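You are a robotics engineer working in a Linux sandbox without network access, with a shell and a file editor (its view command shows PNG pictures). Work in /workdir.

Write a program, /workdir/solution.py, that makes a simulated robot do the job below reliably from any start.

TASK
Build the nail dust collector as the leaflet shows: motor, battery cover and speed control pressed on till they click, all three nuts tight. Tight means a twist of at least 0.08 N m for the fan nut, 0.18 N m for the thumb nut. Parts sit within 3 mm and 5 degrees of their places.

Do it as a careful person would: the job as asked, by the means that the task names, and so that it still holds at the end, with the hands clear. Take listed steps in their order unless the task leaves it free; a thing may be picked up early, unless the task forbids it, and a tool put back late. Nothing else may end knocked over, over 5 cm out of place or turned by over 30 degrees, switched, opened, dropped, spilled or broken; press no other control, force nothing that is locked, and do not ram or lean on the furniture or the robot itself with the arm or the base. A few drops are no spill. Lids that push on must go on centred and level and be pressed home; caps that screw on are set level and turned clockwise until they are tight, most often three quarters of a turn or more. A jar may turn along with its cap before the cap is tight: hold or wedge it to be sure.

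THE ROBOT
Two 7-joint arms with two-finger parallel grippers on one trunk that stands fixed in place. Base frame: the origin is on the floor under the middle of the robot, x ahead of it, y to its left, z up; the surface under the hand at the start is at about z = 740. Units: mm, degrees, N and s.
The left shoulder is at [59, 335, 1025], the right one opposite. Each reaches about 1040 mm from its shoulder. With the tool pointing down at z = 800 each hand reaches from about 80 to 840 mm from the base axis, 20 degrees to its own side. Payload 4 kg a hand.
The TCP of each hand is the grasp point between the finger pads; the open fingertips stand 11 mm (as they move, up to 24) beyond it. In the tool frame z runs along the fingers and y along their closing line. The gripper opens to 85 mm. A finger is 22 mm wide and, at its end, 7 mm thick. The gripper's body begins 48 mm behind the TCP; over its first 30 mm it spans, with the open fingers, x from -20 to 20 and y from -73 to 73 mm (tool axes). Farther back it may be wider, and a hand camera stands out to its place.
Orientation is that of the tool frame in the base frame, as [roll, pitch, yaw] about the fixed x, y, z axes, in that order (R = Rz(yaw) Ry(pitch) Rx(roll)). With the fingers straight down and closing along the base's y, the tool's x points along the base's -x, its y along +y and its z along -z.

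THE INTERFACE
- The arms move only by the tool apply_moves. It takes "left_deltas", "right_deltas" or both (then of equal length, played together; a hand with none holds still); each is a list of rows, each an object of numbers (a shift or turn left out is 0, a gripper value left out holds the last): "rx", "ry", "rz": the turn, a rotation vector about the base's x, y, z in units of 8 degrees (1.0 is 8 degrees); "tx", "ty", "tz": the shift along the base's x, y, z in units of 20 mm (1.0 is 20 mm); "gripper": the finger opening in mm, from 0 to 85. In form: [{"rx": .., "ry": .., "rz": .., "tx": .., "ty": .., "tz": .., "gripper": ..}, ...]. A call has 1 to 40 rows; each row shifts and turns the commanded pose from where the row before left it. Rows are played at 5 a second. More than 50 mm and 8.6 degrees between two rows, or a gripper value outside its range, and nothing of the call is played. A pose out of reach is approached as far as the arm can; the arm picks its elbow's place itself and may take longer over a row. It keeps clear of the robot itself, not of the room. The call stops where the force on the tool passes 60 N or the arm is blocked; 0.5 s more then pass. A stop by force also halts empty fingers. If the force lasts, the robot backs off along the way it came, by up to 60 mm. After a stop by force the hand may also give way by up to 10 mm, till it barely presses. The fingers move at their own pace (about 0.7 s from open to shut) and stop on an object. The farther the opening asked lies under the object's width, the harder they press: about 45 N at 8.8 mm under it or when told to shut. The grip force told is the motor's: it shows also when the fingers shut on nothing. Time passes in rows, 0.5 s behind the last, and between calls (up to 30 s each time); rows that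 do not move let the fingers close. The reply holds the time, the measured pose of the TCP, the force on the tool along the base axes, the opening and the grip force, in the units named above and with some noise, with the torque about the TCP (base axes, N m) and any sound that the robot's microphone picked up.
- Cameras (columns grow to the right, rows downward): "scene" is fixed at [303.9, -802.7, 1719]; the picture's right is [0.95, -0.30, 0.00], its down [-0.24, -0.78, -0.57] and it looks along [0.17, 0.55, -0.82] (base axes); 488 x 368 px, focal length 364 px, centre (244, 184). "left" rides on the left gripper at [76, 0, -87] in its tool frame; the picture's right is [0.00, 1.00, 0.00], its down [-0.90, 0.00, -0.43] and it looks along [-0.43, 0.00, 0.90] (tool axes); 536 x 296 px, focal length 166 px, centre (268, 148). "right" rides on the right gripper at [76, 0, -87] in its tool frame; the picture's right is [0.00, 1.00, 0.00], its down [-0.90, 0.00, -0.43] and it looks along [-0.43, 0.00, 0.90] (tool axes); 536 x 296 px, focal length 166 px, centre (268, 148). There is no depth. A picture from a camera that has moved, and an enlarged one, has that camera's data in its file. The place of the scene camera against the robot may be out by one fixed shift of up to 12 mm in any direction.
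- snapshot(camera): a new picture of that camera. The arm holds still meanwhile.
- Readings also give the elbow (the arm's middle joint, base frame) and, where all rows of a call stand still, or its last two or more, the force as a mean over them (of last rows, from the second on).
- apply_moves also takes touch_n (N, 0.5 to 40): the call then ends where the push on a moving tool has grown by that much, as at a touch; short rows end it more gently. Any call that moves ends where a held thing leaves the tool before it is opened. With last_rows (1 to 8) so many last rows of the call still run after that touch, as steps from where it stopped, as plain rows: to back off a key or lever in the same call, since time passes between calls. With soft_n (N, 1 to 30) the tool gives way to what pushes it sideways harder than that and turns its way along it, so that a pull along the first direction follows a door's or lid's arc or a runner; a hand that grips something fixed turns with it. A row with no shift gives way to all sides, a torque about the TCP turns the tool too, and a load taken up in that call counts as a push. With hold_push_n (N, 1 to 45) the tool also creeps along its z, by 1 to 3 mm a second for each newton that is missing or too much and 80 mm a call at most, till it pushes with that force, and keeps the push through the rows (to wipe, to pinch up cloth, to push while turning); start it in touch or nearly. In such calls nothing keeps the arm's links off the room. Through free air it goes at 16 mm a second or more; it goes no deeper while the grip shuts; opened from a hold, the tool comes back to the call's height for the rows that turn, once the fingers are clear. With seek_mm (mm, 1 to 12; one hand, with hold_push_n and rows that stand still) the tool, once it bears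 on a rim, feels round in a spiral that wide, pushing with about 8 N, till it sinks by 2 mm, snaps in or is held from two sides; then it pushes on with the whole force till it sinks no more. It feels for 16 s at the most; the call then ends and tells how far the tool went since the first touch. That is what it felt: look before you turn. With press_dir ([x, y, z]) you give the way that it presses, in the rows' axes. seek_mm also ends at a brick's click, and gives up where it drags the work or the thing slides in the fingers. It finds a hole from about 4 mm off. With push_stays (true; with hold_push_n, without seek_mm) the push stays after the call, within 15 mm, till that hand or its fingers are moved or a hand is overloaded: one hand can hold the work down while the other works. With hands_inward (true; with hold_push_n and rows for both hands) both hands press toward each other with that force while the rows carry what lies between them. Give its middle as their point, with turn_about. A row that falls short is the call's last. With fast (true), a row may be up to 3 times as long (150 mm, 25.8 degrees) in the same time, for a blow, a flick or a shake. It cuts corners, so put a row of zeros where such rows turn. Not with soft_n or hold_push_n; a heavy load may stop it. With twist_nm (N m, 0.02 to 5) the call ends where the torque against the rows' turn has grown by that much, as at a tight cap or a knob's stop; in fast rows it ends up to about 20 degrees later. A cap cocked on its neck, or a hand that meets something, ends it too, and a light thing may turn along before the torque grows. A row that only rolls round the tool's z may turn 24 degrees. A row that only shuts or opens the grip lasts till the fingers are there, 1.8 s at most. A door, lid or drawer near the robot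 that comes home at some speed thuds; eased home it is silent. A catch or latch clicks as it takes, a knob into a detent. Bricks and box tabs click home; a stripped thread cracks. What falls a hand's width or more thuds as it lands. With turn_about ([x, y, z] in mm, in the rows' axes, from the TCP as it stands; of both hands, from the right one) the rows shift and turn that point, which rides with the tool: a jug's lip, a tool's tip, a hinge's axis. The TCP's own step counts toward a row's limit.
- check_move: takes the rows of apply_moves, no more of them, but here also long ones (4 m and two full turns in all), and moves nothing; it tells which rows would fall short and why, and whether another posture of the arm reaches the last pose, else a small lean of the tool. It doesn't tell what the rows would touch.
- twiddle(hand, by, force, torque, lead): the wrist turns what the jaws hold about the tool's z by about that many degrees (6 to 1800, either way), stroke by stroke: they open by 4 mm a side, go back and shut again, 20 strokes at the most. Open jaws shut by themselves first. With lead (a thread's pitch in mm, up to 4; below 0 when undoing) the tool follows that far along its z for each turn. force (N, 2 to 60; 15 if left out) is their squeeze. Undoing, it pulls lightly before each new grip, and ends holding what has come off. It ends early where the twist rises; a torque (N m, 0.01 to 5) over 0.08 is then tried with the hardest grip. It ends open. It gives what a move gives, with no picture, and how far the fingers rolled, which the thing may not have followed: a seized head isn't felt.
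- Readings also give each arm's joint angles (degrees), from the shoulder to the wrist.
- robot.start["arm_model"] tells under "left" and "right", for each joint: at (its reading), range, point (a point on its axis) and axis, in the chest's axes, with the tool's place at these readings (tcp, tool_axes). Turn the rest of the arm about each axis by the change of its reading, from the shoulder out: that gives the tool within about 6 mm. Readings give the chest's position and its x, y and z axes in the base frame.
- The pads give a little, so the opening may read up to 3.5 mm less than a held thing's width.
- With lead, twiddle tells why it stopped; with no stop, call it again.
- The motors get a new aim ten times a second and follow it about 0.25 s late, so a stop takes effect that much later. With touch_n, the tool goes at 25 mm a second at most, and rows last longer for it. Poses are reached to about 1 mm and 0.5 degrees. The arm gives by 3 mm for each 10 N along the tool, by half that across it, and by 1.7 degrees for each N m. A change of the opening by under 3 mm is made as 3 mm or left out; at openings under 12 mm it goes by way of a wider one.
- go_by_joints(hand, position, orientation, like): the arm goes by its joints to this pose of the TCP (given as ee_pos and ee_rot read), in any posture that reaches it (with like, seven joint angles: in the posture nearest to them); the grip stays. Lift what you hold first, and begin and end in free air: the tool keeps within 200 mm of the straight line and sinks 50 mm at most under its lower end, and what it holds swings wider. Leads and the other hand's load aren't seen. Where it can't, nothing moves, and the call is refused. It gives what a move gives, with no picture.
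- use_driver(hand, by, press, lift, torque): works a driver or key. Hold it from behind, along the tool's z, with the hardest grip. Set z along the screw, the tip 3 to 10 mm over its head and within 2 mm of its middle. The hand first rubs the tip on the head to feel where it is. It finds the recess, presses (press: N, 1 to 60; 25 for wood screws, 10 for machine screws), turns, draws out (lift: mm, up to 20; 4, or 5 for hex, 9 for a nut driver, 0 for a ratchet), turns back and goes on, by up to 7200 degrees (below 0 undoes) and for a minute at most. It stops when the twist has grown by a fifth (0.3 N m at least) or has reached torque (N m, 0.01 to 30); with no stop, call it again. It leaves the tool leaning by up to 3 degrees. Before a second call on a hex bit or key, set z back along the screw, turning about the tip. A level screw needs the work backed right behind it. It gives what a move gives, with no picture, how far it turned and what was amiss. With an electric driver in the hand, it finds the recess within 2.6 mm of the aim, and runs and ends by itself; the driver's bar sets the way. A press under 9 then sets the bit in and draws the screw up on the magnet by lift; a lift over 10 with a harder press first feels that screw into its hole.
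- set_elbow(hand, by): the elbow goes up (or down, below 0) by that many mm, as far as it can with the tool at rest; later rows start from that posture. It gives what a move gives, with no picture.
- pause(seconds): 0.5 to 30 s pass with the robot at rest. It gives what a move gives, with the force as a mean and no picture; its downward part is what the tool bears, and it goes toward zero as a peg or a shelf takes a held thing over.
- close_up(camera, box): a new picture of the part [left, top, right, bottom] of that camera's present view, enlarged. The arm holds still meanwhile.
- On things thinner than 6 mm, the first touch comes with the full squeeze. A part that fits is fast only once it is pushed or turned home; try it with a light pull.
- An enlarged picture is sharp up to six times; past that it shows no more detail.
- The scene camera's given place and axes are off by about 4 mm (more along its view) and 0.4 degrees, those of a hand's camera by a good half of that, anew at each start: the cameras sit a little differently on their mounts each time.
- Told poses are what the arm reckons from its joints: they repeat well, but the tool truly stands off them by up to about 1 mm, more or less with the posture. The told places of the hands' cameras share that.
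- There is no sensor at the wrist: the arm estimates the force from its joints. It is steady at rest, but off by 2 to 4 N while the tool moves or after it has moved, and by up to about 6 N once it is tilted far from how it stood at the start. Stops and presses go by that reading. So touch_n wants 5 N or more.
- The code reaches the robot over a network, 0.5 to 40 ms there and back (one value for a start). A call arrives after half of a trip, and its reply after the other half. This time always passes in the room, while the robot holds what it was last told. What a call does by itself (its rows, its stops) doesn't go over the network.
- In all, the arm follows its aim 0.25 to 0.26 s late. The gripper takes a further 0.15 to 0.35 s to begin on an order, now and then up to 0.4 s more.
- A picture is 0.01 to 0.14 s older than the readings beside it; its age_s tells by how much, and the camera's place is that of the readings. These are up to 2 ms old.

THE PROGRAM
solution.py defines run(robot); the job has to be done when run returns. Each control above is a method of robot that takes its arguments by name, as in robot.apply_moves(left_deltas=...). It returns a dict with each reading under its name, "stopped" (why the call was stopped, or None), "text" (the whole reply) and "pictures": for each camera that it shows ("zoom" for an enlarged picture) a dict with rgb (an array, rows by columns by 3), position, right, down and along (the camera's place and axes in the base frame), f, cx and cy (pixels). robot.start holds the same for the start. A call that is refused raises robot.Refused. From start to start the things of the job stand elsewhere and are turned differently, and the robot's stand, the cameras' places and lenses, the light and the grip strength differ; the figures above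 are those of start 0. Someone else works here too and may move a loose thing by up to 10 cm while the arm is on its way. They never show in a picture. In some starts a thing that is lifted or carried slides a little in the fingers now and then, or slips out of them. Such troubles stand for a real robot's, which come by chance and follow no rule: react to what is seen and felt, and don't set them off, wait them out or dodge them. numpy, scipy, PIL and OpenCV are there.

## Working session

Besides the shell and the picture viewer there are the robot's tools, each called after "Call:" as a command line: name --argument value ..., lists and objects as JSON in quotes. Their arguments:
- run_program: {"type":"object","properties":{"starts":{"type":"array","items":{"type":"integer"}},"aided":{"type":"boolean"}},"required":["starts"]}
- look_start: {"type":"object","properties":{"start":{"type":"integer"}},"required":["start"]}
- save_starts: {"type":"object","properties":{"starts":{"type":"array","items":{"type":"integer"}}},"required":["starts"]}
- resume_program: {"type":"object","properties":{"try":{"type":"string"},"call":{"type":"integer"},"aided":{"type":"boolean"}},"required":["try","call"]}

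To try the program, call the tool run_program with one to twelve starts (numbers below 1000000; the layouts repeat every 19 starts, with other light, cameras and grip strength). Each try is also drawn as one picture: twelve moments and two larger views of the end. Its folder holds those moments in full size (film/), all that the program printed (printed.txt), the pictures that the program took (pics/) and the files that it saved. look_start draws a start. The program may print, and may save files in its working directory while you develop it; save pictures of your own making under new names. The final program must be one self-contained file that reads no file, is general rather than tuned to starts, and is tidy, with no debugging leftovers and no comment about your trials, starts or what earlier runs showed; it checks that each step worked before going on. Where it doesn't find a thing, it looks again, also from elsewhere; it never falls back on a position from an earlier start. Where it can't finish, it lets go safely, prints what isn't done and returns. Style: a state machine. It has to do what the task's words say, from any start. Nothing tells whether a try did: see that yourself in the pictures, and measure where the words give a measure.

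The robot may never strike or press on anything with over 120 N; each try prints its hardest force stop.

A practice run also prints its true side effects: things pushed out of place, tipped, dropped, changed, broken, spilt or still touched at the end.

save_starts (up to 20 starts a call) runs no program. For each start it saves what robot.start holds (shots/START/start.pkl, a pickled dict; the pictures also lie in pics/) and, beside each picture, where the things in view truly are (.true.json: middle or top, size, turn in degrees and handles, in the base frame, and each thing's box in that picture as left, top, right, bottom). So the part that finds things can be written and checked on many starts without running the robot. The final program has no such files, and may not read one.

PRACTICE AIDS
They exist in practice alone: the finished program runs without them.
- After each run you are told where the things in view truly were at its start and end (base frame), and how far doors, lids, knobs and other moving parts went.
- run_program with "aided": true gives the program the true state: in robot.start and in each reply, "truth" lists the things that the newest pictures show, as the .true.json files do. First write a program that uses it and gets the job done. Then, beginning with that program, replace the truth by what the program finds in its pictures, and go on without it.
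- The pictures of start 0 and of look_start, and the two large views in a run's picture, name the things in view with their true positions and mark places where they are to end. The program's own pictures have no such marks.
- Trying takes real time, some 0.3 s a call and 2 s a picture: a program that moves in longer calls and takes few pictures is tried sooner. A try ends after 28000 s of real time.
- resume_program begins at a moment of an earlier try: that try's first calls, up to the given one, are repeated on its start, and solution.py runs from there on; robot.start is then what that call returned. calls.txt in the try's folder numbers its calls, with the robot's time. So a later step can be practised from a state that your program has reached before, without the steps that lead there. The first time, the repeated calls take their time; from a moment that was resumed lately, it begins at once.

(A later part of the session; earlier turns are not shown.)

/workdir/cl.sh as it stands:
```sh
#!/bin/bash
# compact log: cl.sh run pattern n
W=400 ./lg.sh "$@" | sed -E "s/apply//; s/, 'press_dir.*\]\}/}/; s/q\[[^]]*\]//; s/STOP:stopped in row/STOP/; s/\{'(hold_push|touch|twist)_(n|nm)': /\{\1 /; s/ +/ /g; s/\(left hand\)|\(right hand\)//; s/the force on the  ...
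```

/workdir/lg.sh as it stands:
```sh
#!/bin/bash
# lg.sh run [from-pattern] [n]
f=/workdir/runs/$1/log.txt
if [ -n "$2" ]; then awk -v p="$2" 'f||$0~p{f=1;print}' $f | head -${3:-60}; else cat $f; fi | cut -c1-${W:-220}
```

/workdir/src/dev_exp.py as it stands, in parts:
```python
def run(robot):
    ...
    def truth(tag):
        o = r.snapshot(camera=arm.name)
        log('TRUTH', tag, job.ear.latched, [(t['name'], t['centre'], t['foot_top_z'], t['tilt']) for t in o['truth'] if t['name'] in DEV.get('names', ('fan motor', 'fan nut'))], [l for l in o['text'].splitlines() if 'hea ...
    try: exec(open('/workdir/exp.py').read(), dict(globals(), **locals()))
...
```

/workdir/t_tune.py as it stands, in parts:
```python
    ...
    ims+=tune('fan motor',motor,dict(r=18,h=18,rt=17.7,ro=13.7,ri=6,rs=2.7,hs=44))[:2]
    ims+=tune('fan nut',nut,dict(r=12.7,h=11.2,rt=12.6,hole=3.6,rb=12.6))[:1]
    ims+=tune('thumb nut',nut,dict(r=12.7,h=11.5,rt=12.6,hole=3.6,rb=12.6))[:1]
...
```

Call:
resume_program --try "030_start44" --call 217 --aided true

```text
start 44: the program ran to its end; ended at 523 s after 97 calls; force stops 0; side effects: none; picture: runs/033_start44/film.png
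truly, at the start (base frame, mm): fan wheel middle [386.0, 280.0, 748.0], turned -136.0 degrees; battery middle [615.0, -491.0, 772.0], turned 0.0 degrees; battery middle [433.0, -164.0, 772.0], turned 102.0 degrees; battery middle [694.0, -124.0, 772.0], turned -7.0 degrees; pleated filter middle [538.0, -293.0, 752.0], turned -86.0 degrees; pleated filter middle [360.0, -333.0, 752.0], turned 176.0 degrees; top grille middle [604.0, 158.0, 748.0], turned -163.0 degrees; wrist pad middle [428.0, -498.0, 755.0], turned 38.0 degrees; fan motor middle [435.0, 108.0, 758.0], turned -139.0 degrees; fan nut middle [360.0, 27.0, 746.0], turned -4.0 degrees; battery cover middle [739.0, -561.0, 756.0], turned -136.0 degrees; speed control middle [367.0, 149.0, 748.0], turned 50.0 degrees; thumb nut middle [391.0, -102.0, 746.0], turned -158.0 degrees; thumb nut middle [433.0, -352.0, 746.0], turned -40.0 degrees; collector housing middle [565.0, -101.0, 788.0], turned -90.0 degrees; battery rack middle [655.0, -310.0, 751.0], turned -90.0 degrees
truly, at the end (base frame, mm): fan wheel middle [592.0, -66.0, 773.0], turned -165.0 degrees; battery middle [615.0, -491.0, 772.0], turned 0.0 degrees; battery middle [433.0, -164.0, 772.0], turned 102.0 degrees; battery middle [694.0, -124.0, 772.0], turned -7.0 degrees; pleated filter middle [538.0, -293.0, 752.0], turned -86.0 degrees; pleated filter middle [360.0, -333.0, 752.0], turned 176.0 degrees; top grille middle [604.0, 158.0, 748.0], turned -163.0 degrees; wrist pad middle [428.0, -498.0, 755.0], turned 38.0 degrees; fan motor middle [591.0, -65.0, 768.0], turned 2.0 degrees; fan nut middle [591.0, -65.0, 788.0], turned -140.0 degrees; speed control middle [367.0, 149.0, 748.0], turned 50.0 degrees; thumb nut middle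 [391.0, -102.0, 746.0], turned -158.0 degrees; thumb nut middle [433.0, -352.0, 746.0], turned -40.0 degrees; collector housing middle [566.0, -100.0, 788.0], turned -90.0 degrees; dust collector leaflet middle [861.0, -114.0, 873.0], turned -96.0 degrees
```

```bash
cd /workdir && r=$(ls runs | tail -1); echo $r; ./cl.sh $r | grep -E "TRUTH|hold_push|heard|NO|Error" | sed -E "s/\('fan motor', //; s/\('fan nut', //; s/yaw [0-9.]+ //; s/Mz.* w / w /; s/ l 7r d//" | cut -c1-140
```

```text
033_start44
 419.3 TRUTH lifted False [[590.0, -66.0, 771.0], [749.0, 794.0], 0), [590.0, -66.0, 792.0], [786.0, 798.0], 0)] []
 422.9 #230(0.0 0.0 0.0 rz0) {hold_push 12} -> [589.4 -64.6 808.9] ln 0.5 F [ 2.2 -0.5 12.1]  w 24.0/44 
 424.8 #231(0.6 -0.6 0.0 rz0) {hold_push 19} -> [589.6 -64.8 808.8] ln 0.7 F [ 2. 0.1 19.7]  w 24.0/43 
 426.8 #232(0.4 -0.4 0.0 rz-0) {hold_push 26} -> [589.8 -64.9 808.6] ln 0.4 F [ 2.8 0. 26.6]  w 24.0/44 
 428.7 #233(0.2 -0.3 0.0 rz-0) {hold_push 33} -> [589.7 -64.8 805.2] ln 0.1 F [ 3.7 -1. 32.3]  w 24.0/43 
 430.7 #234(0.3 -0.4 0.0 rz0) {hold_push 39} -> [589.6 -64.8 805. ] ln 0.3 F [ 2.9 -0.4 40.8]  w 24.0/44 
 432.6 #235(0.4 -0.4 0.0 rz0) {hold_push 45} -> [589.5 -64.7 805. ] ln 0.4 F [ 2.6 -0.5 47.2]  w 24.0/44 
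 434.6 #236(0.5 -0.5 0.0 rz0) {hold_push 45} -> [589.7 -65. 805. ] ln 0.0 F [-0.8 2. 48. ]  w 24.0/44 
 436.5 #237(-2.4 2.6 0.0 rz-0) {hold_push 3} -> [589.4 -64.6 805.1] ln 0.3 F [ 4.6 -2.5 2.3]  w 24.0/44 
 436.5 NO grip
 436.5 TRUTH pressed grip False [[590.0, -66.0, 768.0], [746.0, 790.0], 0), [590.0, -65.0, 788.0], [783.0, 794.0], 0)] []
 438.7 TRUTH open False [[590.0, -66.0, 769.0], [747.0, 791.0], 0), [590.0, -66.0, 790.0], [784.0, 795.0], 0)] []
 447.9 TRUTH lifted False [[590.0, -65.0, 773.0], [750.0, 795.0], 0), [590.0, -65.0, 793.0], [787.0, 799.0], 0)] []
 457.8 #258(0.0 0.0 0.0 rz-0) {hold_push 12} -> [589.3 -65.3 819.4] ln 0.6 F [ 2.1 -2.1 11. ]  w 8.3/0 
 459.8 #259(0.5 -0.8 0.0 rz-0) {hold_push 19} -> [589.5 -65.5 819.3] ln 0.4 F [ 2.1 -1. 19.3]  w 8.3/0 
 461.7 #260(0.3 -0.6 0.0 rz0) {hold_push 26} -> [589.2 -65.6 819.2] ln 0.5 F [ 2.5 -1.1 27.1]  w 8.3/0 
 463.7 #261(0.6 -0.5 0.0 rz-0) {hold_push 33} -> [589.3 -65.6 818.4] ln 0.4 F [ 2.8 0. 34.1]  w 8.3/1 
 465.6 #262(0.5 -0.5 0.0 rz-0) {hold_push 39} -> [589.3 -65.7 818.4] ln 0.4 F [ 3. -0.3 40.5]  w 8.3/0 
 467.6 #263(0.5 -0.4 0.0 rz0) {hold_push 45} -> [589.5 -65.7 818.3] ln 0.2 F [ 2.3 0.4 46.5]  w 8.3/0 
 469.5 #264(0.3 -0.4 0.0 rz-0) {hold_push 45} -> [589.5 -65.7 818.3] ln 0.2 F [ 1.9 0.6 47.8]  w 8.3/0 
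 471.5 #265(-2.7 3.2 0.0 rz-0) {hold_push 3} -> [589.4 -65.6 818.5] ln 0.3 F [ 2.4 -1.6 3.5]  w 8.3/0 
 471.5 NO tamp
 471.5 TRUTH pressed tamp False [[591.0, -66.0, 768.0], [746.0, 790.0], 0), [591.0, -66.0, 788.0], [783.0, 794.0], 0)] []
 475.2 TRUTH open False [[591.0, -66.0, 768.0], [746.0, 790.0], 0), [591.0, -66.0, 788.0], [783.0, 794.0], 0)] []
 484.7 TRUTH lifted False [[590.0, -66.0, 773.0], [750.0, 795.0], 1), [590.0, -66.0, 793.0], [787.0, 799.0], 1)] []
 488.3 #282(0.0 0.0 0.0 rz0) {hold_push 12} -> [589.6 -64.8 807.8] ln 0.6 F [ 1.1 -1.9 11.9]  w 24.0/50 
 490.3 #283(0.5 -0.7 0.0 rz-0) {hold_push 19} -> [589.7 -65.1 807.6] ln 0.5 F [ 1.1 -1.9 19.8]  w 24.0/51 
 492.2 #284(0.4 -0.4 0.0 rz0) {hold_push 26} -> [589.7 -65.3 807.4] ln 0.5 F [ 1.3 -1.5 26.2]  w 24.0/51 
 494.2 #285(0.4 -0.2 0.0 rz-0) {hold_push 33} -> [590.3 -64.8 805.6] ln 0.5 F [ 3. -1.9 32.9]  w 24.0/50 heard: snap 
 496.1 #286(-1.3 1.3 0.0 rz0) {hold_push 3} -> [590.4 -64.9 805.6] ln 0.2 F [ 4. -2.6 2. ]  w 24.0/51 
 496.1 TRUTH pressed grip True [[590.0, -66.0, 768.0], [746.0, 790.0], 0), [590.0, -66.0, 788.0], [783.0, 794.0], 0)] []
 498.3 TRUTH open True [[590.0, -66.0, 768.0], [746.0, 790.0], 0), [590.0, -66.0, 788.0], [783.0, 794.0], 0)] []
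 509.4 TRUTH lifted True [[591.0, -65.0, 771.0], [749.0, 794.0], 1), [591.0, -65.0, 792.0], [786.0, 798.0], 1)] []
 519.6 #309(0.0 0.0 0.0 rz0) {hold_push 3} -> [590.5 -65.2 818.6] ln 0.1 F [ 2.8 -0.4 1.9]  w 8.3/0 
 519.6 TRUTH pressed tamp True [[591.0, -65.0, 768.0], [746.0, 790.0], 0), [591.0, -65.0, 788.0], [783.0, 794.0], 0)] []
 523.0 TRUTH open True [[591.0, -65.0, 768.0], [746.0, 790.0], 0), [591.0, -65.0, 788.0], [783.0, 794.0], 0)] []
```

```bash
cd /workdir && wc -l src/* && cat build.sh && cat src/f_job.py
```

```text
   189 src/a_core.py
   199 src/a_geometry.py
   404 src/b_shapes.py
   176 src/c2_detect.py
   123 src/c3_examine.py
   211 src/c_vision.py
   206 src/d_arm.py
    79 src/dev_bot.py
    26 src/dev_drop.py
    10 src/dev_exp.py
   120 src/dev_job.py
    24 src/dev_put.py
    50 src/dev_shim.py
    23 src/dev_standin.py
     7 src/dev_truth.py
   332 src/e_plan.py
   534 src/f_job.py
  2713 total
#!/bin/bash
# build.sh dev|standin|final [extra python line]
cd /workdir/src
CORE="a_geometry.py b_shapes.py c_vision.py"
[ -f c2_detect.py ] && [ $1 != standin ] && CORE="$CORE c2_detect.py c3_examine.py"
CORE="$CORE d_arm.py e_plan.py f_job.py"
case $1 in
 final) cat $CORE > ../solution.py;;
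 dev) cat $CORE dev_truth.py dev_shim.py dev_job.py > ../solution.py;;
 drop) cat $CORE dev_truth.py dev_shim.py dev_job.py dev_drop.py > ../solution.py;;
 exp) cat $CORE dev_truth.py dev_shim.py dev_job.py dev_exp.py > ../solution.py;;
esac
[ -n "$2" ] && echo "$2" >> ../solution.py
cd ..; python3 -c "import ast;ast.parse(open('solution.py').read())" && python3 -c "import solution" && wc -l solution.py; python3 -m pyflakes solution.py 2>/dev/null; true


# ----------------------------------------------------------------------------
# The job
# ----------------------------------------------------------------------------

State = enum.Enum("State", "SURVEY CALIBRATE PLAN EXAMINE SIGHT APPROACH GRASP CARRY SET_DOWN INSERT "
                           "SCREW RELEASE TAMP CHECK RECOVER RESUME FINISH END")

SURVEY_HEIGHT = TABLE + 430
STATIONS = ((420, 250), (730, 200), (730, -400), (420, -400))
MORE_STATIONS = ((600, -620), (330, -80), (760, -100), (600, 420), (840, -420), (300, -600), (840, 200))
MOST_TRIES = 40
SCREW_PUSH = 14


def ring_search():
    """Level offsets to try, from the middle outward."""
    return [np.zeros(3), *level(np.vstack([ring(0.9, 6), ring(1.8, 10)]), 0)]


class Job:
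    """The state machine; each state is a method that returns the next state."""

    def __init__(self, robot):
        self.ear = Ear()
        self.arms = [Arm(robot, name, self.ear) for name in HANDS]
        self.world = World()
        self.views = []
        self.move = None
        self.first_seat = None
        self.thread_left = 0.0
        self.tries = 0
        self.reason = "too many tries"

    def run(self):
        state = State.SURVEY
        while state is not State.END and self.tries < MOST_TRIES + 12:
            try:
                state = getattr(self, state.name.lower())()
            except (Trouble, ValueError, cv2.error) as trouble:
                print(f"{state.name.lower()}: {trouble}")
                if isinstance(trouble, Slipped):
                    self.move.part.pose = self.arm.pose @ self.move.grasp.inverse()
                self.tries += 1
                self.reason, state = str(trouble), State.RECOVER
        left = [step.kind.name for step in STEPS[self.world.done:]]
        print(f"Not done: {', '.join(left)} ({self.reason})." if left else "The dust collector is built.")

    # Moving about ------------------------------------------------------------

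    def held(self):
        """The part in the hand, brought to its present pose, or None."""
        if not self.arm.held_width:
            return None
        self.move.part.pose = self.arm.pose @ self.move.grasp.inverse()
        return self.move.part

    def goal(self):
        """Where the part of the present move is to go."""
        return self.world.housing.pose @ self.move.goal if self.move.final else self.move.goal

    def safe_height(self, *tools):
        """The height at which the hand, turned like these poses, passes over all things with what it holds."""
        part, hang = self.held(), 25.0
        for tool in tools if part else ():
            hang = max(hang, tool.p[2] - Body(part.shape, tool @ self.move.grasp.inverse()).bottom)
        return self.world.ceiling(but=part) + hang

    def travel(self, arm, goal):
        """Takes a hand to above the goal: over all things, and round the leaflet."""
        height = self.safe_height(arm.command, goal)
        over = goal.at_height(max(goal.p[2], height))
        leaflet = self.world.first(LEAFLET)
        front = leaflet.pose.p[0] - 10 if leaflet else math.inf

        def in_front(pose):
            beyond = pose.p[0] - front - max(pose.p[2] - height, 0)
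            return pose.shifted(vec(-beyond, 0, 0)) if beyond > 5 else pose

        arm.rise(height)
        if in_front(arm.command) is not arm.command:
            arm.glide(in_front(arm.command))
        arm.jump(in_front(over))
        if in_front(over) is not over:
            arm.glide(over)

    def park(self, arm):
        berth = Pose((300, math.copysign(480, arm.kinematics.shoulder[1]), TABLE + 260), tool_down(0))
        if norm(arm.command.p - berth.p) > 20:
            self.travel(arm, berth)

    def employ(self, arm):
        """Makes way for this arm."""
        for other in self.arms:
            if other is not arm:
                self.park(other)
        self.arm = arm

    def employ_nearest(self, point):
        self.employ(min(self.arms, key=lambda arm: norm((arm.kinematics.shoulder[:2] - point[:2]))))

    def put_back(self):
        """Changes the present move to one that sets the part down on a free spot."""
        move = self.move
        as_held = [(0.0, move.grasp, resting(move.part.kind, move.goal.R))]
        instead = plan_set_down(self.world, self.arm, self.held(), as_held, lambda pose: 0.0)
        if instead is None:
            raise Trouble(f"there was no room to set the {move.part.kind.name} down")
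        self.move = instead
        return State.CARRY

    def take_as_flipped(self):
        """Notes that the held part is on its head."""
        move, flip = self.move, self.move.part.kind.flip
        grasp = flip @ move.grasp
        move.grasp = Grasp(grasp.p, grasp.R, move.grasp.width)
        move.goal, self.first_seat, move.part.fallen = move.goal @ flip, self.first_seat @ flip, True

    def press_home(self):
        """Bears down ever harder till the catch takes, and works against the arm's giving way sideways."""
        arm, shifted = self.arm, np.zeros(3)
        touch = Pose(arm.pose.p, arm.command.R)
        for force in (12, 19, 26, 33, 39, 45, 45):
            if not self.ear.latched:
                shift = (touch.p - arm.pose.p) * vec(1, 1, 0)
                arm.push(force, shift, to_rotvec(touch.R @ arm.pose.R.T))
                shifted += shift
        arm.push(3, -shifted, to_rotvec(touch.R @ arm.command.R.T))
        if not self.ear.latched:
            raise Trouble(f"there was no click under the {self.world.step.kind.name}")

    # Looking -----------------------------------------------------------------

    def view_from(self, spot):
        """Takes a view of the table from high above a spot, by the nearer hand."""
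        self.employ_nearest(spot)
        R = tool_down(0, 11)
        self.travel(self.arm, Pose(vec(*spot, SURVEY_HEIGHT) - R @ CAMERA.p, R))
        self.views.append(self.arm.overview())
        if self.world.calibrated:
            self.world.review(self.views[-1])

    def look_round(self, point):
        """Takes stock of what lies about a point under the hand."""
        view = self.arm.look(level(ring(170, 8, point[:2]), TABLE))
        self.world.review(view, self.held())
        self.world.discover([view], SURE)

    def locate(self, thing, play):
        """Fits a thing that should be under the hand, within that play of its pose."""
        view = self.arm.look(thing.cloud, max(play[:3]) + 4)
        self.held()
        return view, fit([view], thing, self.world.things(but=thing), play)

    def locate_housing(self):
        """Makes sure of the housing's pose from above it, unless too much of it is hidden."""
        housing = self.world.housing
        _, found = self.locate(housing, housing.play(8, 3))
        if found.seen < 0.08:
            return
        if found.support < 0.68:
            housing.pose = self.locate(housing, housing.play(25, 8))[1].pose
            found = max(found, self.locate(housing, housing.play(8, 3))[1], key=lambda other: other.support)
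        housing.pose = found.pose
        if found.support < 0.5:
            self.world.lose(housing)
            raise Trouble("the housing was not where it had been")

    def seat_in_hand(self, searching):
        """The pose in the tool frame at which the held part is seen; far from the expected one if clearly so."""
        self.arm.settle()
        part, tool = self.held(), self.arm.pose
        view = self.arm.look(part.cloud[np.linalg.norm(part.cloud - tool.p, axis=1) < 95], 10)
        if searching:
            part = Thing(part.kind, tool @ self.first_seat)
        found = fit([view], part, [], (1.2, 0.6, 1.2, 0, 2, 0), tool)
        far = fit([view], part, [], (9, 0.6, 9, 0, 16, 0), tool) if searching else found
        return tool.inverse() @ (far if far.support > found.support + 0.1 else found).pose

    def follow_slide(self):
        """Corrects the grasp if the part has slid in the fingers; returns by how much it has turned."""
        seat, grasp = self.seat_in_hand(True), self.move.grasp
        slide = seat @ self.first_seat.inverse()
        turn = norm(to_rotvec(slide.R))
        if turn < 2.5:
            slide = Pose(slide.p * (np.abs(slide.p) > 1.5))
        if norm(slide.p) > 2.3 or turn >= 2.5:
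            print(f"the {self.move.part.kind.name} has slid in the fingers")
            corrected = grasp @ slide.inverse()
            grasp.p, grasp.R, self.first_seat = corrected.p, orthonormal(corrected.R), seat
        return turn

    def axis_of_nut(self, foot):
        """Rolls the open hand back by half a turn and finds the nut from both sides, so that the errors cancel."""
        nut, points = self.move.part, []
        for turn in (0, -180):
            if turn:
                self.arm.roll(turn)
            nut.pose = self.goal().at_height(foot)
            _, found = self.locate(nut, nut.play(2, 0))
            points += [found.pose.p] if found.support > 0.5 else []
        return np.mean(points, 0) if len(points) == 2 else None

    # States ------------------------------------------------------------------

    def survey(self):
        """Looks for what is lacking: where it was last, then all over the table."""
        world, self.views = self.world, []
        needed = (HOUSING, world.step.kind) if world.calibrated else (HOUSING,)
        if world.calibrated and world.lost_at is not None:
            self.view_from(world.lost_at[:2])
            world.discover(self.views, SURE)
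            if not world.lacking():
                return State.PLAN
        for spots in [STATIONS] + [[spot] for spot in MORE_STATIONS]:
            for spot in spots:
                self.view_from(spot)
            world.discover(self.views, SURE)
            world.discover(self.views, LIKELY)
            world.lost_at = None
            if world.calibrated and world.housing:
                world.guess(self.views)
            if all(map(world.first, needed)):
                return State.PLAN if world.calibrated else State.CALIBRATE
        kind = next(kind for kind in needed if not world.first(kind))
        world.known, world.dismissed = [], []
        self.tries += MOST_TRIES // 2
        raise Trouble(f"the {kind.name} was not found")

    def calibrate(self):
        """Each hand looks at the housing from three sides to learn how its camera sits."""
        world, housing = self.world, self.world.housing
        centre = housing.pose(vec(-25, -35, 40))
        for arm in sorted(self.arms, key=lambda arm: arm is not self.arm):
            self.employ(arm)
            views, arm.lens.mount = [], CAMERA
            for turn in (-120, 0, 120):
                R = tool_down(arm.kinematics.azimuth(centre) + turn)
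                tool = Pose(centre + UP * 150 - 15 * R[:, 0], R)
                self.travel(arm, arm.kinematics.within_reach(tool, centre) or tool)
                views.append(arm.look(housing.cloud, 16))
            found = calibrate(views, housing, world.things(but=housing))
            if found.support < 0.55:
                arm.lens.mount = CAMERA
                world.dismiss(housing)
                raise Trouble("the housing looked different from different sides")
            housing.pose = found.pose
        world.calibrated = True
        world.discover(self.views, SURE)
        world.area = ConvexHull(np.vstack([t.cloud[:, :2] for t in world.known if t.kind is not LEAFLET]))
        world.discover(self.views, LIKELY)
        return State.PLAN

    def plan(self):
        """Chooses the next move for the present step."""
        world, self.move = self.world, None
        self.tries += 1
        if world.done == len(STEPS) or self.tries > MOST_TRIES:
            return State.FINISH
        if world.lost_at is not None or not (world.calibrated and world.housing and world.first(world.step.kind)):
            return State.SURVEY
        if any(part.in_doubt for part in world.loose):
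            return State.EXAMINE
        self.move = plan_move(world, self.arms, self.arm)
        if self.move is None:
            world.lose(world.first(world.step.kind))
            raise Trouble(f"there was no room to take the {world.step.kind.name}")
        self.employ(self.move.arm)
        if self.move.final and norm((self.move.part.pose.p - self.goal().p)[:2]) < 3:
            return State.RESUME
        blocks_view = self.move.final and self.move.part.shape.radius > 60
        return State.SIGHT if blocks_view else State.APPROACH

    def examine(self):
        """Looks from three sides at a part that may have fallen, to tell how it lies."""
        world, views = self.world, []
        part = next(part for part in world.loose if part.in_doubt)
        self.employ_nearest(part.middle)
        self.arm.grip(85)
        for tool in vantages(world, self.arm, part):
            self.travel(self.arm, tool)
            views.append(self.arm.look(part.middle + level(ring(part.shape.radius, 8), 0), 30))
        found = make_out(views, part, world.things(but=part)) if views else None
        if found is None:
            world.dismiss(part)
            raise Trouble(f"what seemed to be the {part.kind.name} could not be made out")
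        part.in_doubt, part.pose = norm(found.middle - part.middle) > 30, found.pose
        return State.PLAN

    def sight(self):
        """Looks at the place before a part that would hide it is in the hand."""
        self.travel(self.arm, self.goal() @ self.move.grasp)
        self.locate_housing()
        return State.APPROACH

    def approach(self):
        """Goes over the part and makes sure that it and its neighbours are still there."""
        part, before = self.move.part, set(self.world.known)
        self.travel(self.arm, part.pose @ self.move.grasp)
        self.look_round(part.pose.p)
        return State.GRASP if set(self.world.known) == before else State.PLAN

    def grasp(self):
        """Looks closely at the part and at what stands near the fingers' way, and takes it."""
        world, arm, part, grasp = self.world, self.arm, self.move.part, self.move.grasp
        hand = Body(hand_shape(grasp.opening), part.pose @ grasp)
        closing = hand.pose.R[:, 1]
        away = (UP - closing * closing[2]) / (1 - closing[2] ** 2)
        clear = part.top + 8 - hand.bottom
        arm.lower(hand.pose.shifted(away * (clear + 15)), grasp.opening)
        for thing in [t for t in world.loose if t is not part and hand.gap([t]) < 8] + [part]:
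            view, found = self.locate(thing, thing.play(6, 7))
            if found.seen > 0.2 and found.support > 0.35:
                thing.pose = found.pose
            elif found.seen > 0.2 and thing is part:
                world.lose(part)
                raise Trouble(f"the {part.kind.name} was not where it had been seen")
        if part.kind is BATTERY and part.fallen and shows_minus(view, part):
            part.pose = part.pose @ BATTERY.flip
            return State.PLAN
        tool = part.pose @ grasp
        if room_for(arm, tool, grasp.opening, world.things(but=part)) < 0.5:
            return State.PLAN
        arm.lower(tool.shifted(away * clear))
        arm.lower(tool)
        arm.hold(grasp.width)
        grasp.p = grasp(tool.inverse()(arm.pose.p) * vec(1, 0, 1))
        self.first_seat = self.seat_in_hand(False)
        arm.line(arm.command.raised(clear), step=12)
        return State.CARRY

    def carry(self):
        """Takes the part to above its goal; a nut arrives wound back for its first stroke."""
        world, arm, move = self.world, self.arm, self.move
        wind = STROKE / 2 if move.final and world.step.screws else 0.0
        self.travel(arm, self.goal() @ upright(0, 0, 0, -wind) @ move.grasp)
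        if wind:
            arm.roll(-wind)
        if move.final:
            self.locate_housing()
            return State.INSERT
        self.look_round(move.goal.p)
        hand = Body(hand_shape(move.grasp.opening), move.goal @ move.grasp)
        if min(body.gap(world.things(but=move.part)) for body in (hand, Body(move.part.shape, move.goal))) < 2:
            raise Trouble("the spot on the table was taken")
        return State.SET_DOWN

    def set_down(self):
        """Rests the part on the table by feel and lets go of it."""
        world, arm, move = self.world, self.arm, self.move
        world.shunned.append(Thing(move.part.kind, move.goal))
        arm.line((move.goal @ move.grasp).raised(85), step=25)
        arm.lower((move.goal @ move.grasp).raised(22))
        self.follow_slide()
        tool = move.goal @ move.grasp
        arm.creep(tool.raised(10))
        arm.line(arm.command.raised(-18), step=2, touch=6)
        if abs(arm.pose.p[2] - tool.p[2]) > 6:
            raise Trouble("the part did not come down on the table")
        arm.let_go(move.grasp.opening)
        world.shunned.pop()
        move.part.pose, move.part.in_doubt = move.goal, move.part.fallen
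        arm.line(arm.command.raised(70), step=12)
        return State.PLAN

    def insert(self):
        """Lowers the part till it bears; where that is on a rim, it tries again beside."""
        arm, step = self.arm, self.world.step
        arm.lower((self.goal() @ self.move.grasp).raised(step.entry + 16))
        if self.follow_slide() >= 2.5:
            return self.put_back()
        seat = self.goal() @ self.move.grasp
        self.ear.latched, self.thread_left = not step.clicks, step.rest
        for offset in ring_search():
            tool = seat.shifted(offset)
            arm.creep(tool.raised(step.entry + 8))
            arm.creep(tool.raised(step.entry + 4))
            if step.sinks:
                arm.line(arm.command.raised(-4), step=2, touch=6)
                return State.RELEASE
            if not arm.line(arm.command.at_height(tool.p[2] + step.rest - 12), step=2.5, touch=7):
                raise Trouble("the part met nothing where it should rest")
            if step.rest + 3 < arm.pose.p[2] - seat.p[2] < step.entry - 4:
                arm.push(14)
            if step.screws and arm.pose.p[2] - seat.p[2] < step.rest - 3.5:
                self.take_as_flipped()
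                raise Trouble(f"the {step.kind.name} found no thread")
            if arm.pose.p[2] - seat.p[2] < step.rest + min(3, (step.entry - step.rest) / 2):
                return State.SCREW if step.screws else State.RELEASE
            arm.line(arm.command.at_height(tool.p[2] + step.entry + 12), step=10)
        if step.kind is FAN_NUT and self.move.part.fallen:
            self.take_as_flipped()
        raise Trouble(f"the {step.kind.name} did not go in")

    def screw(self):
        """Turns the nut stroke by stroke till its twist has stopped the hand three times running."""
        arm, move = self.arm, self.move
        move.placed = True
        start, turns, stops = Pose(arm.pose.p, arm.command.R), 0.0, 0
        shallow = move.grasp.p[2] - move.part.kind.tips - fingertip(move.grasp.width)
        thread = self.thread_left
        for stroke in range(30):
            brisk = turns < thread - 2.3
            arm.line(arm.command.shifted(arm.bearing * SCREW_PUSH * GIVE))
            went = arm.roll(STROKE, STROKE / 360, *((24, 0.45) if brisk else (8, 0.28)))
            turns += went / 360
            self.thread_left = max(thread - turns, 0.01)
            stops = 0 if not arm.stopped else stops + 1 if went < 40 else 1
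            if stops >= (3 if turns > thread - 1.2 else 5):
                self.thread_left = 0.0
                return State.RELEASE
            if turns > thread + 3:
                break
            arm.let_go(move.grasp.width + 8)
            if stroke == 0 and went > 180:
                axis, went = self.axis_of_nut(self.goal().p[2] + self.thread_left), went - 180
                start = start if axis is None else Pose((*axis[:2], start.p[2]), start.R)
            arm.roll(-went)
            if not self.ear.latched:
                self.tries += 1
                return State.RELEASE
            if shallow > 1.5:
                start, shallow = start.raised(-shallow), 0.0
            arm.trim(start.raised(self.thread_left - thread))
            arm.hold(move.grasp.width)
        raise Trouble(f"the {move.part.kind.name} did not get tight")

    def release(self):
        """Lets go of the part in its place and draws the fingers off it."""
        arm, step, move = self.arm, self.world.step, self.move
        move.placed = True
        if arm.force > 9:
            arm.push(3)
        if arm.held_width:
            arm.let_go(move.grasp.opening - (0 if step.sinks else 4 if step.screws else 6))
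        move.part.pose = self.goal()
        arm.line(arm.command.at_height(move.part.top + step.rest + fingertip(0) + 8), step=10)
        if step.clicks or step.sinks or not self.ear.latched:
            return State.TAMP
        return State.RESUME if step.screws and self.thread_left else State.CHECK

    def tamp(self):
        """Presses on the part with the fingertips till it is down and latched."""
        arm, step = self.arm, self.world.step
        opening, height = step.kind.shoulder
        unscrewed = self.thread_left * step.screws
        down = self.goal().p[2] + unscrewed + height + fingertip(opening)
        arm.grip(opening)
        if arm.opening > opening + 4:
            arm.line(arm.command.at_height(down - 30), step=2.5, touch=6)
            arm.let_go(self.move.grasp.opening)
            raise Trouble("something had stuck between the fingers")
        arm.line(arm.command.at_height(down - 6), step=2.5, touch=6)
        if not self.ear.latched:
            self.press_home()
        if step.clicks or arm.pose.p[2] > down + 2:
            arm.push(15)
            arm.push(3)
        high = arm.pose.p[2] - down
        arm.line(arm.command.at_height(self.move.part.top + fingertip(0) + 25), step=10)
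        arm.grip(60)
        if abs(high) > 3:
            raise Trouble(f"the {step.kind.name} did not go down")
        return State.RESUME if unscrewed else State.CHECK

    def check(self):
        """Looks whether the part sits in its place."""
        world, part = self.world, self.move.part
        self.arm.rise(self.safe_height())
        self.locate_housing()
        part.pose = self.goal()
        _, found = self.locate(part, part.play(5, 8))
        if found.support < 0.3:
            raise Trouble(f"the {part.kind.name} was not seen in its place")
        print(f"the {part.kind.name} is in")
        world.known.remove(part)
        world.done += 1
        self.tries = 0
        return State.PLAN

    def recover(self):
        """Gets the hand clear after a trouble, and puts back what it still holds."""
        arm, move = self.arm, self.move
        if arm.held_width and self.tries > MOST_TRIES + 6:
            arm.line(arm.command.at_height(TABLE), step=5, touch=6)
            arm.let_go(move.grasp.opening)
        low = arm.held_width and arm.pose.p[2] < self.safe_height() - 25
        if arm.held_width and move.placed or low and arm.line(arm.command.raised(45), step=5, touch=10):
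            arm.let_go(move.grasp.opening - 6)
        if arm.held_width:
            return self.put_back()
        if move and arm.opening > move.grasp.width - 5:
            arm.grip(max(arm.opening, move.grasp.opening - 6))
        arm.rise(self.safe_height())
        at_place = move and move.final and self.world.housing and norm((arm.pose.p - self.goal().p)[:2]) < 25
        if at_place and self.tries < MOST_TRIES:
            return State.RESUME
        if move:
            self.world.lose(move.part)
        return State.PLAN

    def resume(self):
        """Looks whether the part has stayed at its place, and takes up its fastening again."""
        arm, step, move = self.arm, self.world.step, self.move
        arm.grip(move.grasp.opening)
        self.travel(arm, self.goal() @ upright(0, 0, 0, -STROKE / 2 * step.screws) @ move.grasp)
        if step.screws:
            arm.roll(-STROKE / 2)
        self.locate_housing()
        move.part.pose = self.goal().raised(step.rest / 2)
        _, found = self.locate(move.part, (0.3, 0.3, step.rest / 2 + 1, 0, 0, step.kind.turn / 2 * step.kind.round))
        if found.support < 0.5 or norm((found.pose.p - self.goal().p)[:2]) > 2.5:
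            self.world.lose(move.part)
            return State.PLAN
        self.thread_left = float(np.clip(found.pose.p[2] - self.goal().p[2], 0.01, step.rest))
        self.ear.latched &= move.placed or not step.clicks
        move.part.pose, move.placed = self.goal(), True
        if not (step.screws and self.ear.latched):
            arm.lower((self.goal() @ move.grasp).at_height(move.part.top + step.rest + fingertip(0) + 8))
            return State.TAMP
        arm.lower((self.goal() @ move.grasp).raised(self.thread_left))
        arm.hold(move.grasp.width)
        return State.SCREW

    def finish(self):
        for arm in self.arms:
            self.park(arm)
        return State.END


def run(robot):
    Job(robot).run()
```

```bash
cd /workdir && cat src/d_arm.py
```

```text
# ----------------------------------------------------------------------------
# One arm
# ----------------------------------------------------------------------------

class Trouble(Exception):
    """Something did not go as planned; the step has to be taken up anew."""


class Slipped(Trouble):
    """The part has left the fingers."""


class Refusal(Trouble):
    """The robot would not play a move."""


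STILL = {"tx": 0.0}
GIVE = 0.5  # how far the hand gives way for each newton that it bears


def as_row(shift, turn):
    return dict(zip(("tx", "ty", "tz", "rx", "ry", "rz"), map(float, [*(shift / 20), *(turn / 8)])))


class Ear:
    """Follows by their sounds whether the catches hold."""

    def __init__(self):
        self.latched = True

    def listen(self, text):
        for row in text.splitlines():
            for word in row.replace(",", " ").split() if row.startswith("heard:") else ():
                self.latched = {"snap": True, "pop": False}.get(word, self.latched)


class Arm:
    """Moves one arm and keeps its readings and its commanded pose."""

    def __init__(self, robot, name, ear):
        self.robot, self.name, self.ear = robot, name, ear
        self.kinematics = Kinematics(robot.start, name)
        self.lens = Lens()
        self.held_width = None
        self.settled = True
        self.sag = 0.0  # how far the free hand hangs below its commanded pose
        self._read(robot.start)
        self.command = self.pose

    def _read(self, reply):
        def reading(key):
            return reply[f"{self.name}_{key}"]
        self.pose = Pose(reading("ee_pos"), Rotation.from_euler("xyz", reading("ee_rot"), True).as_matrix())
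        self.joints = vec(*reading("joint angles"))
        self.force = float(reading("ft_force")[2])
        self.opening = float(reading("width"))
        self.stopped = str(reply.get("stopped") or "")
        self.text = reply["text"]
        self.ear.listen(self.text)

    def _call(self, control, goal, **arguments):
        try:
            self._read(control(**arguments))
        except self.robot.Refused as refusal:
            raise Refusal(f"a move was refused: {refusal}") from refusal
        self.settled = False
        fell_short = "out of reach" in self.text
        self.command = self.pose if self.stopped or fell_short else goal
        if self.held_width and ("left the tool" in self.stopped or self.opening < self.held_width - 3):
            self.held_width = None
            raise Slipped("the part slipped out of the fingers")
        if "limit" in self.stopped or "blocked" in self.stopped:
            raise Trouble("the hand ran into something")
        if fell_short and norm(self.pose.p - goal.p) > 3:
            raise Trouble("a pose was out of reach")

    def _play(self, rows, goal, **options):
        self._call(self.robot.apply_moves, goal, **{f"{self.name}_deltas": rows}, **options)

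    def line(self, goal, step=35.0, opening=None, touch=None):
        """A straight move of `step` mm a row; True if it ended at a touch."""
        start = self.command
        shift, turn = goal.p - start.p, to_rotvec(goal.R @ start.R.T)
        count = int(np.clip(math.ceil(max(norm(shift) / step, norm(turn) / 6)), 1, 40))
        row = as_row(shift / count, turn / count)
        if opening is not None:
            row["gripper"] = float(opening)
        self._play([row] * count, goal, **({"touch_n": touch} if touch else {}))
        if "on the row's line" in self.text:
            part = float((self.pose.p - start.p) @ shift / max(shift @ shift, 1e-9))
            self.command = Pose(start.p + shift * part, from_rotvec(turn * part) @ start.R)
        return bool(self.stopped)

    def lower(self, goal, opening=None):
        """Goes down gently to a pose on the way to which nothing should be met."""
        if self.line(goal, step=5, opening=opening, touch=10):
            raise Trouble("the hand met something on its way down")

    def creep(self, goal):
        """A short way down that also takes out half of what the hand stands off its commanded pose."""
        self.sag = self.command.p[2] - self.pose.p[2]
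        self.lower(goal.shifted((self.command.p - self.pose.p) * vec(0.5, 0.5, 0)))

    def trim(self, goal):
        """Brings the free hand, which is near the goal, nearer to it by what is measured."""
        self.settle()
        self.sag = self.command.p[2] - self.pose.p[2]
        self.line(Pose(self.command.p + (goal.p - self.pose.p) * vec(0.6, 0.6, 1), goal.R))

    def jump(self, goal):
        """Goes through free air to the goal, leaning if it has to: by the joints, or else straight."""
        goal = self.kinematics.within_reach(goal)
        if goal is None:
            raise Trouble("a pose was out of reach")
        *between, last = self.kinematics.path(self.joints, self.kinematics.nearest(goal, self.joints))
        try:
            for tool, q in [(self.kinematics.tool(q), q) for q in between] + [(goal, last)]:
                angles = Rotation.from_matrix(tool.R).as_euler("xyz", True)
                self._call(self.robot.go_by_joints, tool, hand=self.name, position=tool.p.tolist(),
                           orientation=angles.tolist(), like=q.tolist())
        except Refusal:
            self.line(goal, step=25)

    def glide(self, goal):
        """Goes straight through free air to the goal, leaning if it has to."""
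        self.line(self.kinematics.within_reach(goal) or goal, step=25)

    def rise(self, height):
        """Goes straight up to at least that height."""
        if self.command.p[2] < height - 2:
            self.glide(self.command.at_height(height))

    def grip(self, opening):
        self.held_width = None
        self._play([{"gripper": float(np.clip(opening, 0, 85))}, STILL], self.command)

    def hold(self, width):
        """Shuts the fingers firmly on a thing of that width."""
        self.sag = self.command.p[2] - self.pose.p[2]
        self.grip(width - 10)
        if not max(width - 4.5, 2.5) < self.opening < width + 2.5:
            raise Trouble("the fingers did not close on the part")
        self.held_width = self.opening

    def let_go(self, opening):
        """Takes the load off the hand where it stands and opens the fingers."""
        self.held_width = None
        load = self.pose.p[2] + self.sag - self.command.p[2]
        self.line(self.command.shifted(-self.bearing * max(load, 0.0)))
        self.grip(opening)

    @property
    def bearing(self):
        """The way to drive the hand for a straight push; the arm gives outward under its load."""
        return -UP - 0.33 * rot_z(self.kinematics.azimuth(self.pose.p))[:, 0]

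    def push(self, force, shift=np.zeros(3), turn=np.zeros(3)):
        """Bears straight down with that force for a while, and meanwhile makes a small shift and turn."""
        goal = Pose(self.command.p + shift, from_rotvec(turn) @ self.command.R)
        self._play([as_row(shift / 4, turn / 4)] * 4 + [STILL] * 3, goal,
                   hold_push_n=force, press_dir=unit(self.bearing).tolist())
        depth = self.command.p[2] - self.pose.p[2] + GIVE * max(self.force, 0.0)
        self.command = self.command.shifted(self.bearing * depth)

    def roll(self, degrees, sink=0.0, step=24.0, twist=None):
        """Turns clockwise while sinking by that much; returns how far it turned."""
        start, count = self.command, math.ceil(abs(degrees) / step)
        row = as_row(-UP * sink / count, -UP * degrees / count)
        goal = Pose(start.p - UP * sink, rot_z(-degrees) @ start.R)
        self._play([row] * count, goal, **({"twist_nm": twist} if twist else {}))
        if not self.stopped:
            return degrees
        return degrees / 2 + wrap(start.yaw - self.pose.yaw - degrees / 2)

    def settle(self):
        """Lets the arm come to rest."""
        if not self.settled:
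            self._play([STILL] * 3, self.command)
            self.settled = True

    def picture(self, box):
        self.settle()
        reply = self.robot.close_up(camera=self.name, box=[float(v) for v in box])
        self.ear.listen(reply["text"])
        return reply["pictures"]["zoom"]

    def look(self, points, margin=6.0):
        """An enlarged view of these points and that much around them."""
        self.settle()
        local = (self.pose @ CAMERA).inverse()(points)
        depth = np.maximum(local[:, 2:], 20.0)
        pixels = np.clip(CAMERA_SIZE / 2 + CAMERA_F * local[:, :2] / depth, 0, CAMERA_SIZE)
        low, high = pixels.min(0), pixels.max(0)
        share = ((high - low + 2 * margin * CAMERA_F / np.median(depth)) / CAMERA_SIZE).max()
        half = CAMERA_SIZE * np.clip(share, 1 / 6, 1) / 2
        middle = np.clip((low + high) / 2, half, CAMERA_SIZE - half)
        picture = self.picture([*(middle - half), *(middle + half)])
        return View(picture, self.lens, self.pose.p, self.opening)

    def overview(self):
        """A sharp view of all that lies beyond the fingers, put together from four."""
        tiles = [[self.picture([x, y, x + 180, y + 99]) for x in (88, 268)] for y in (0, 99)]
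        whole = dict(tiles[0][0], rgb=np.vstack([np.hstack([t["rgb"] for t in row]) for row in tiles]))
        return View(whole, self.lens, self.pose.p, self.opening)
```

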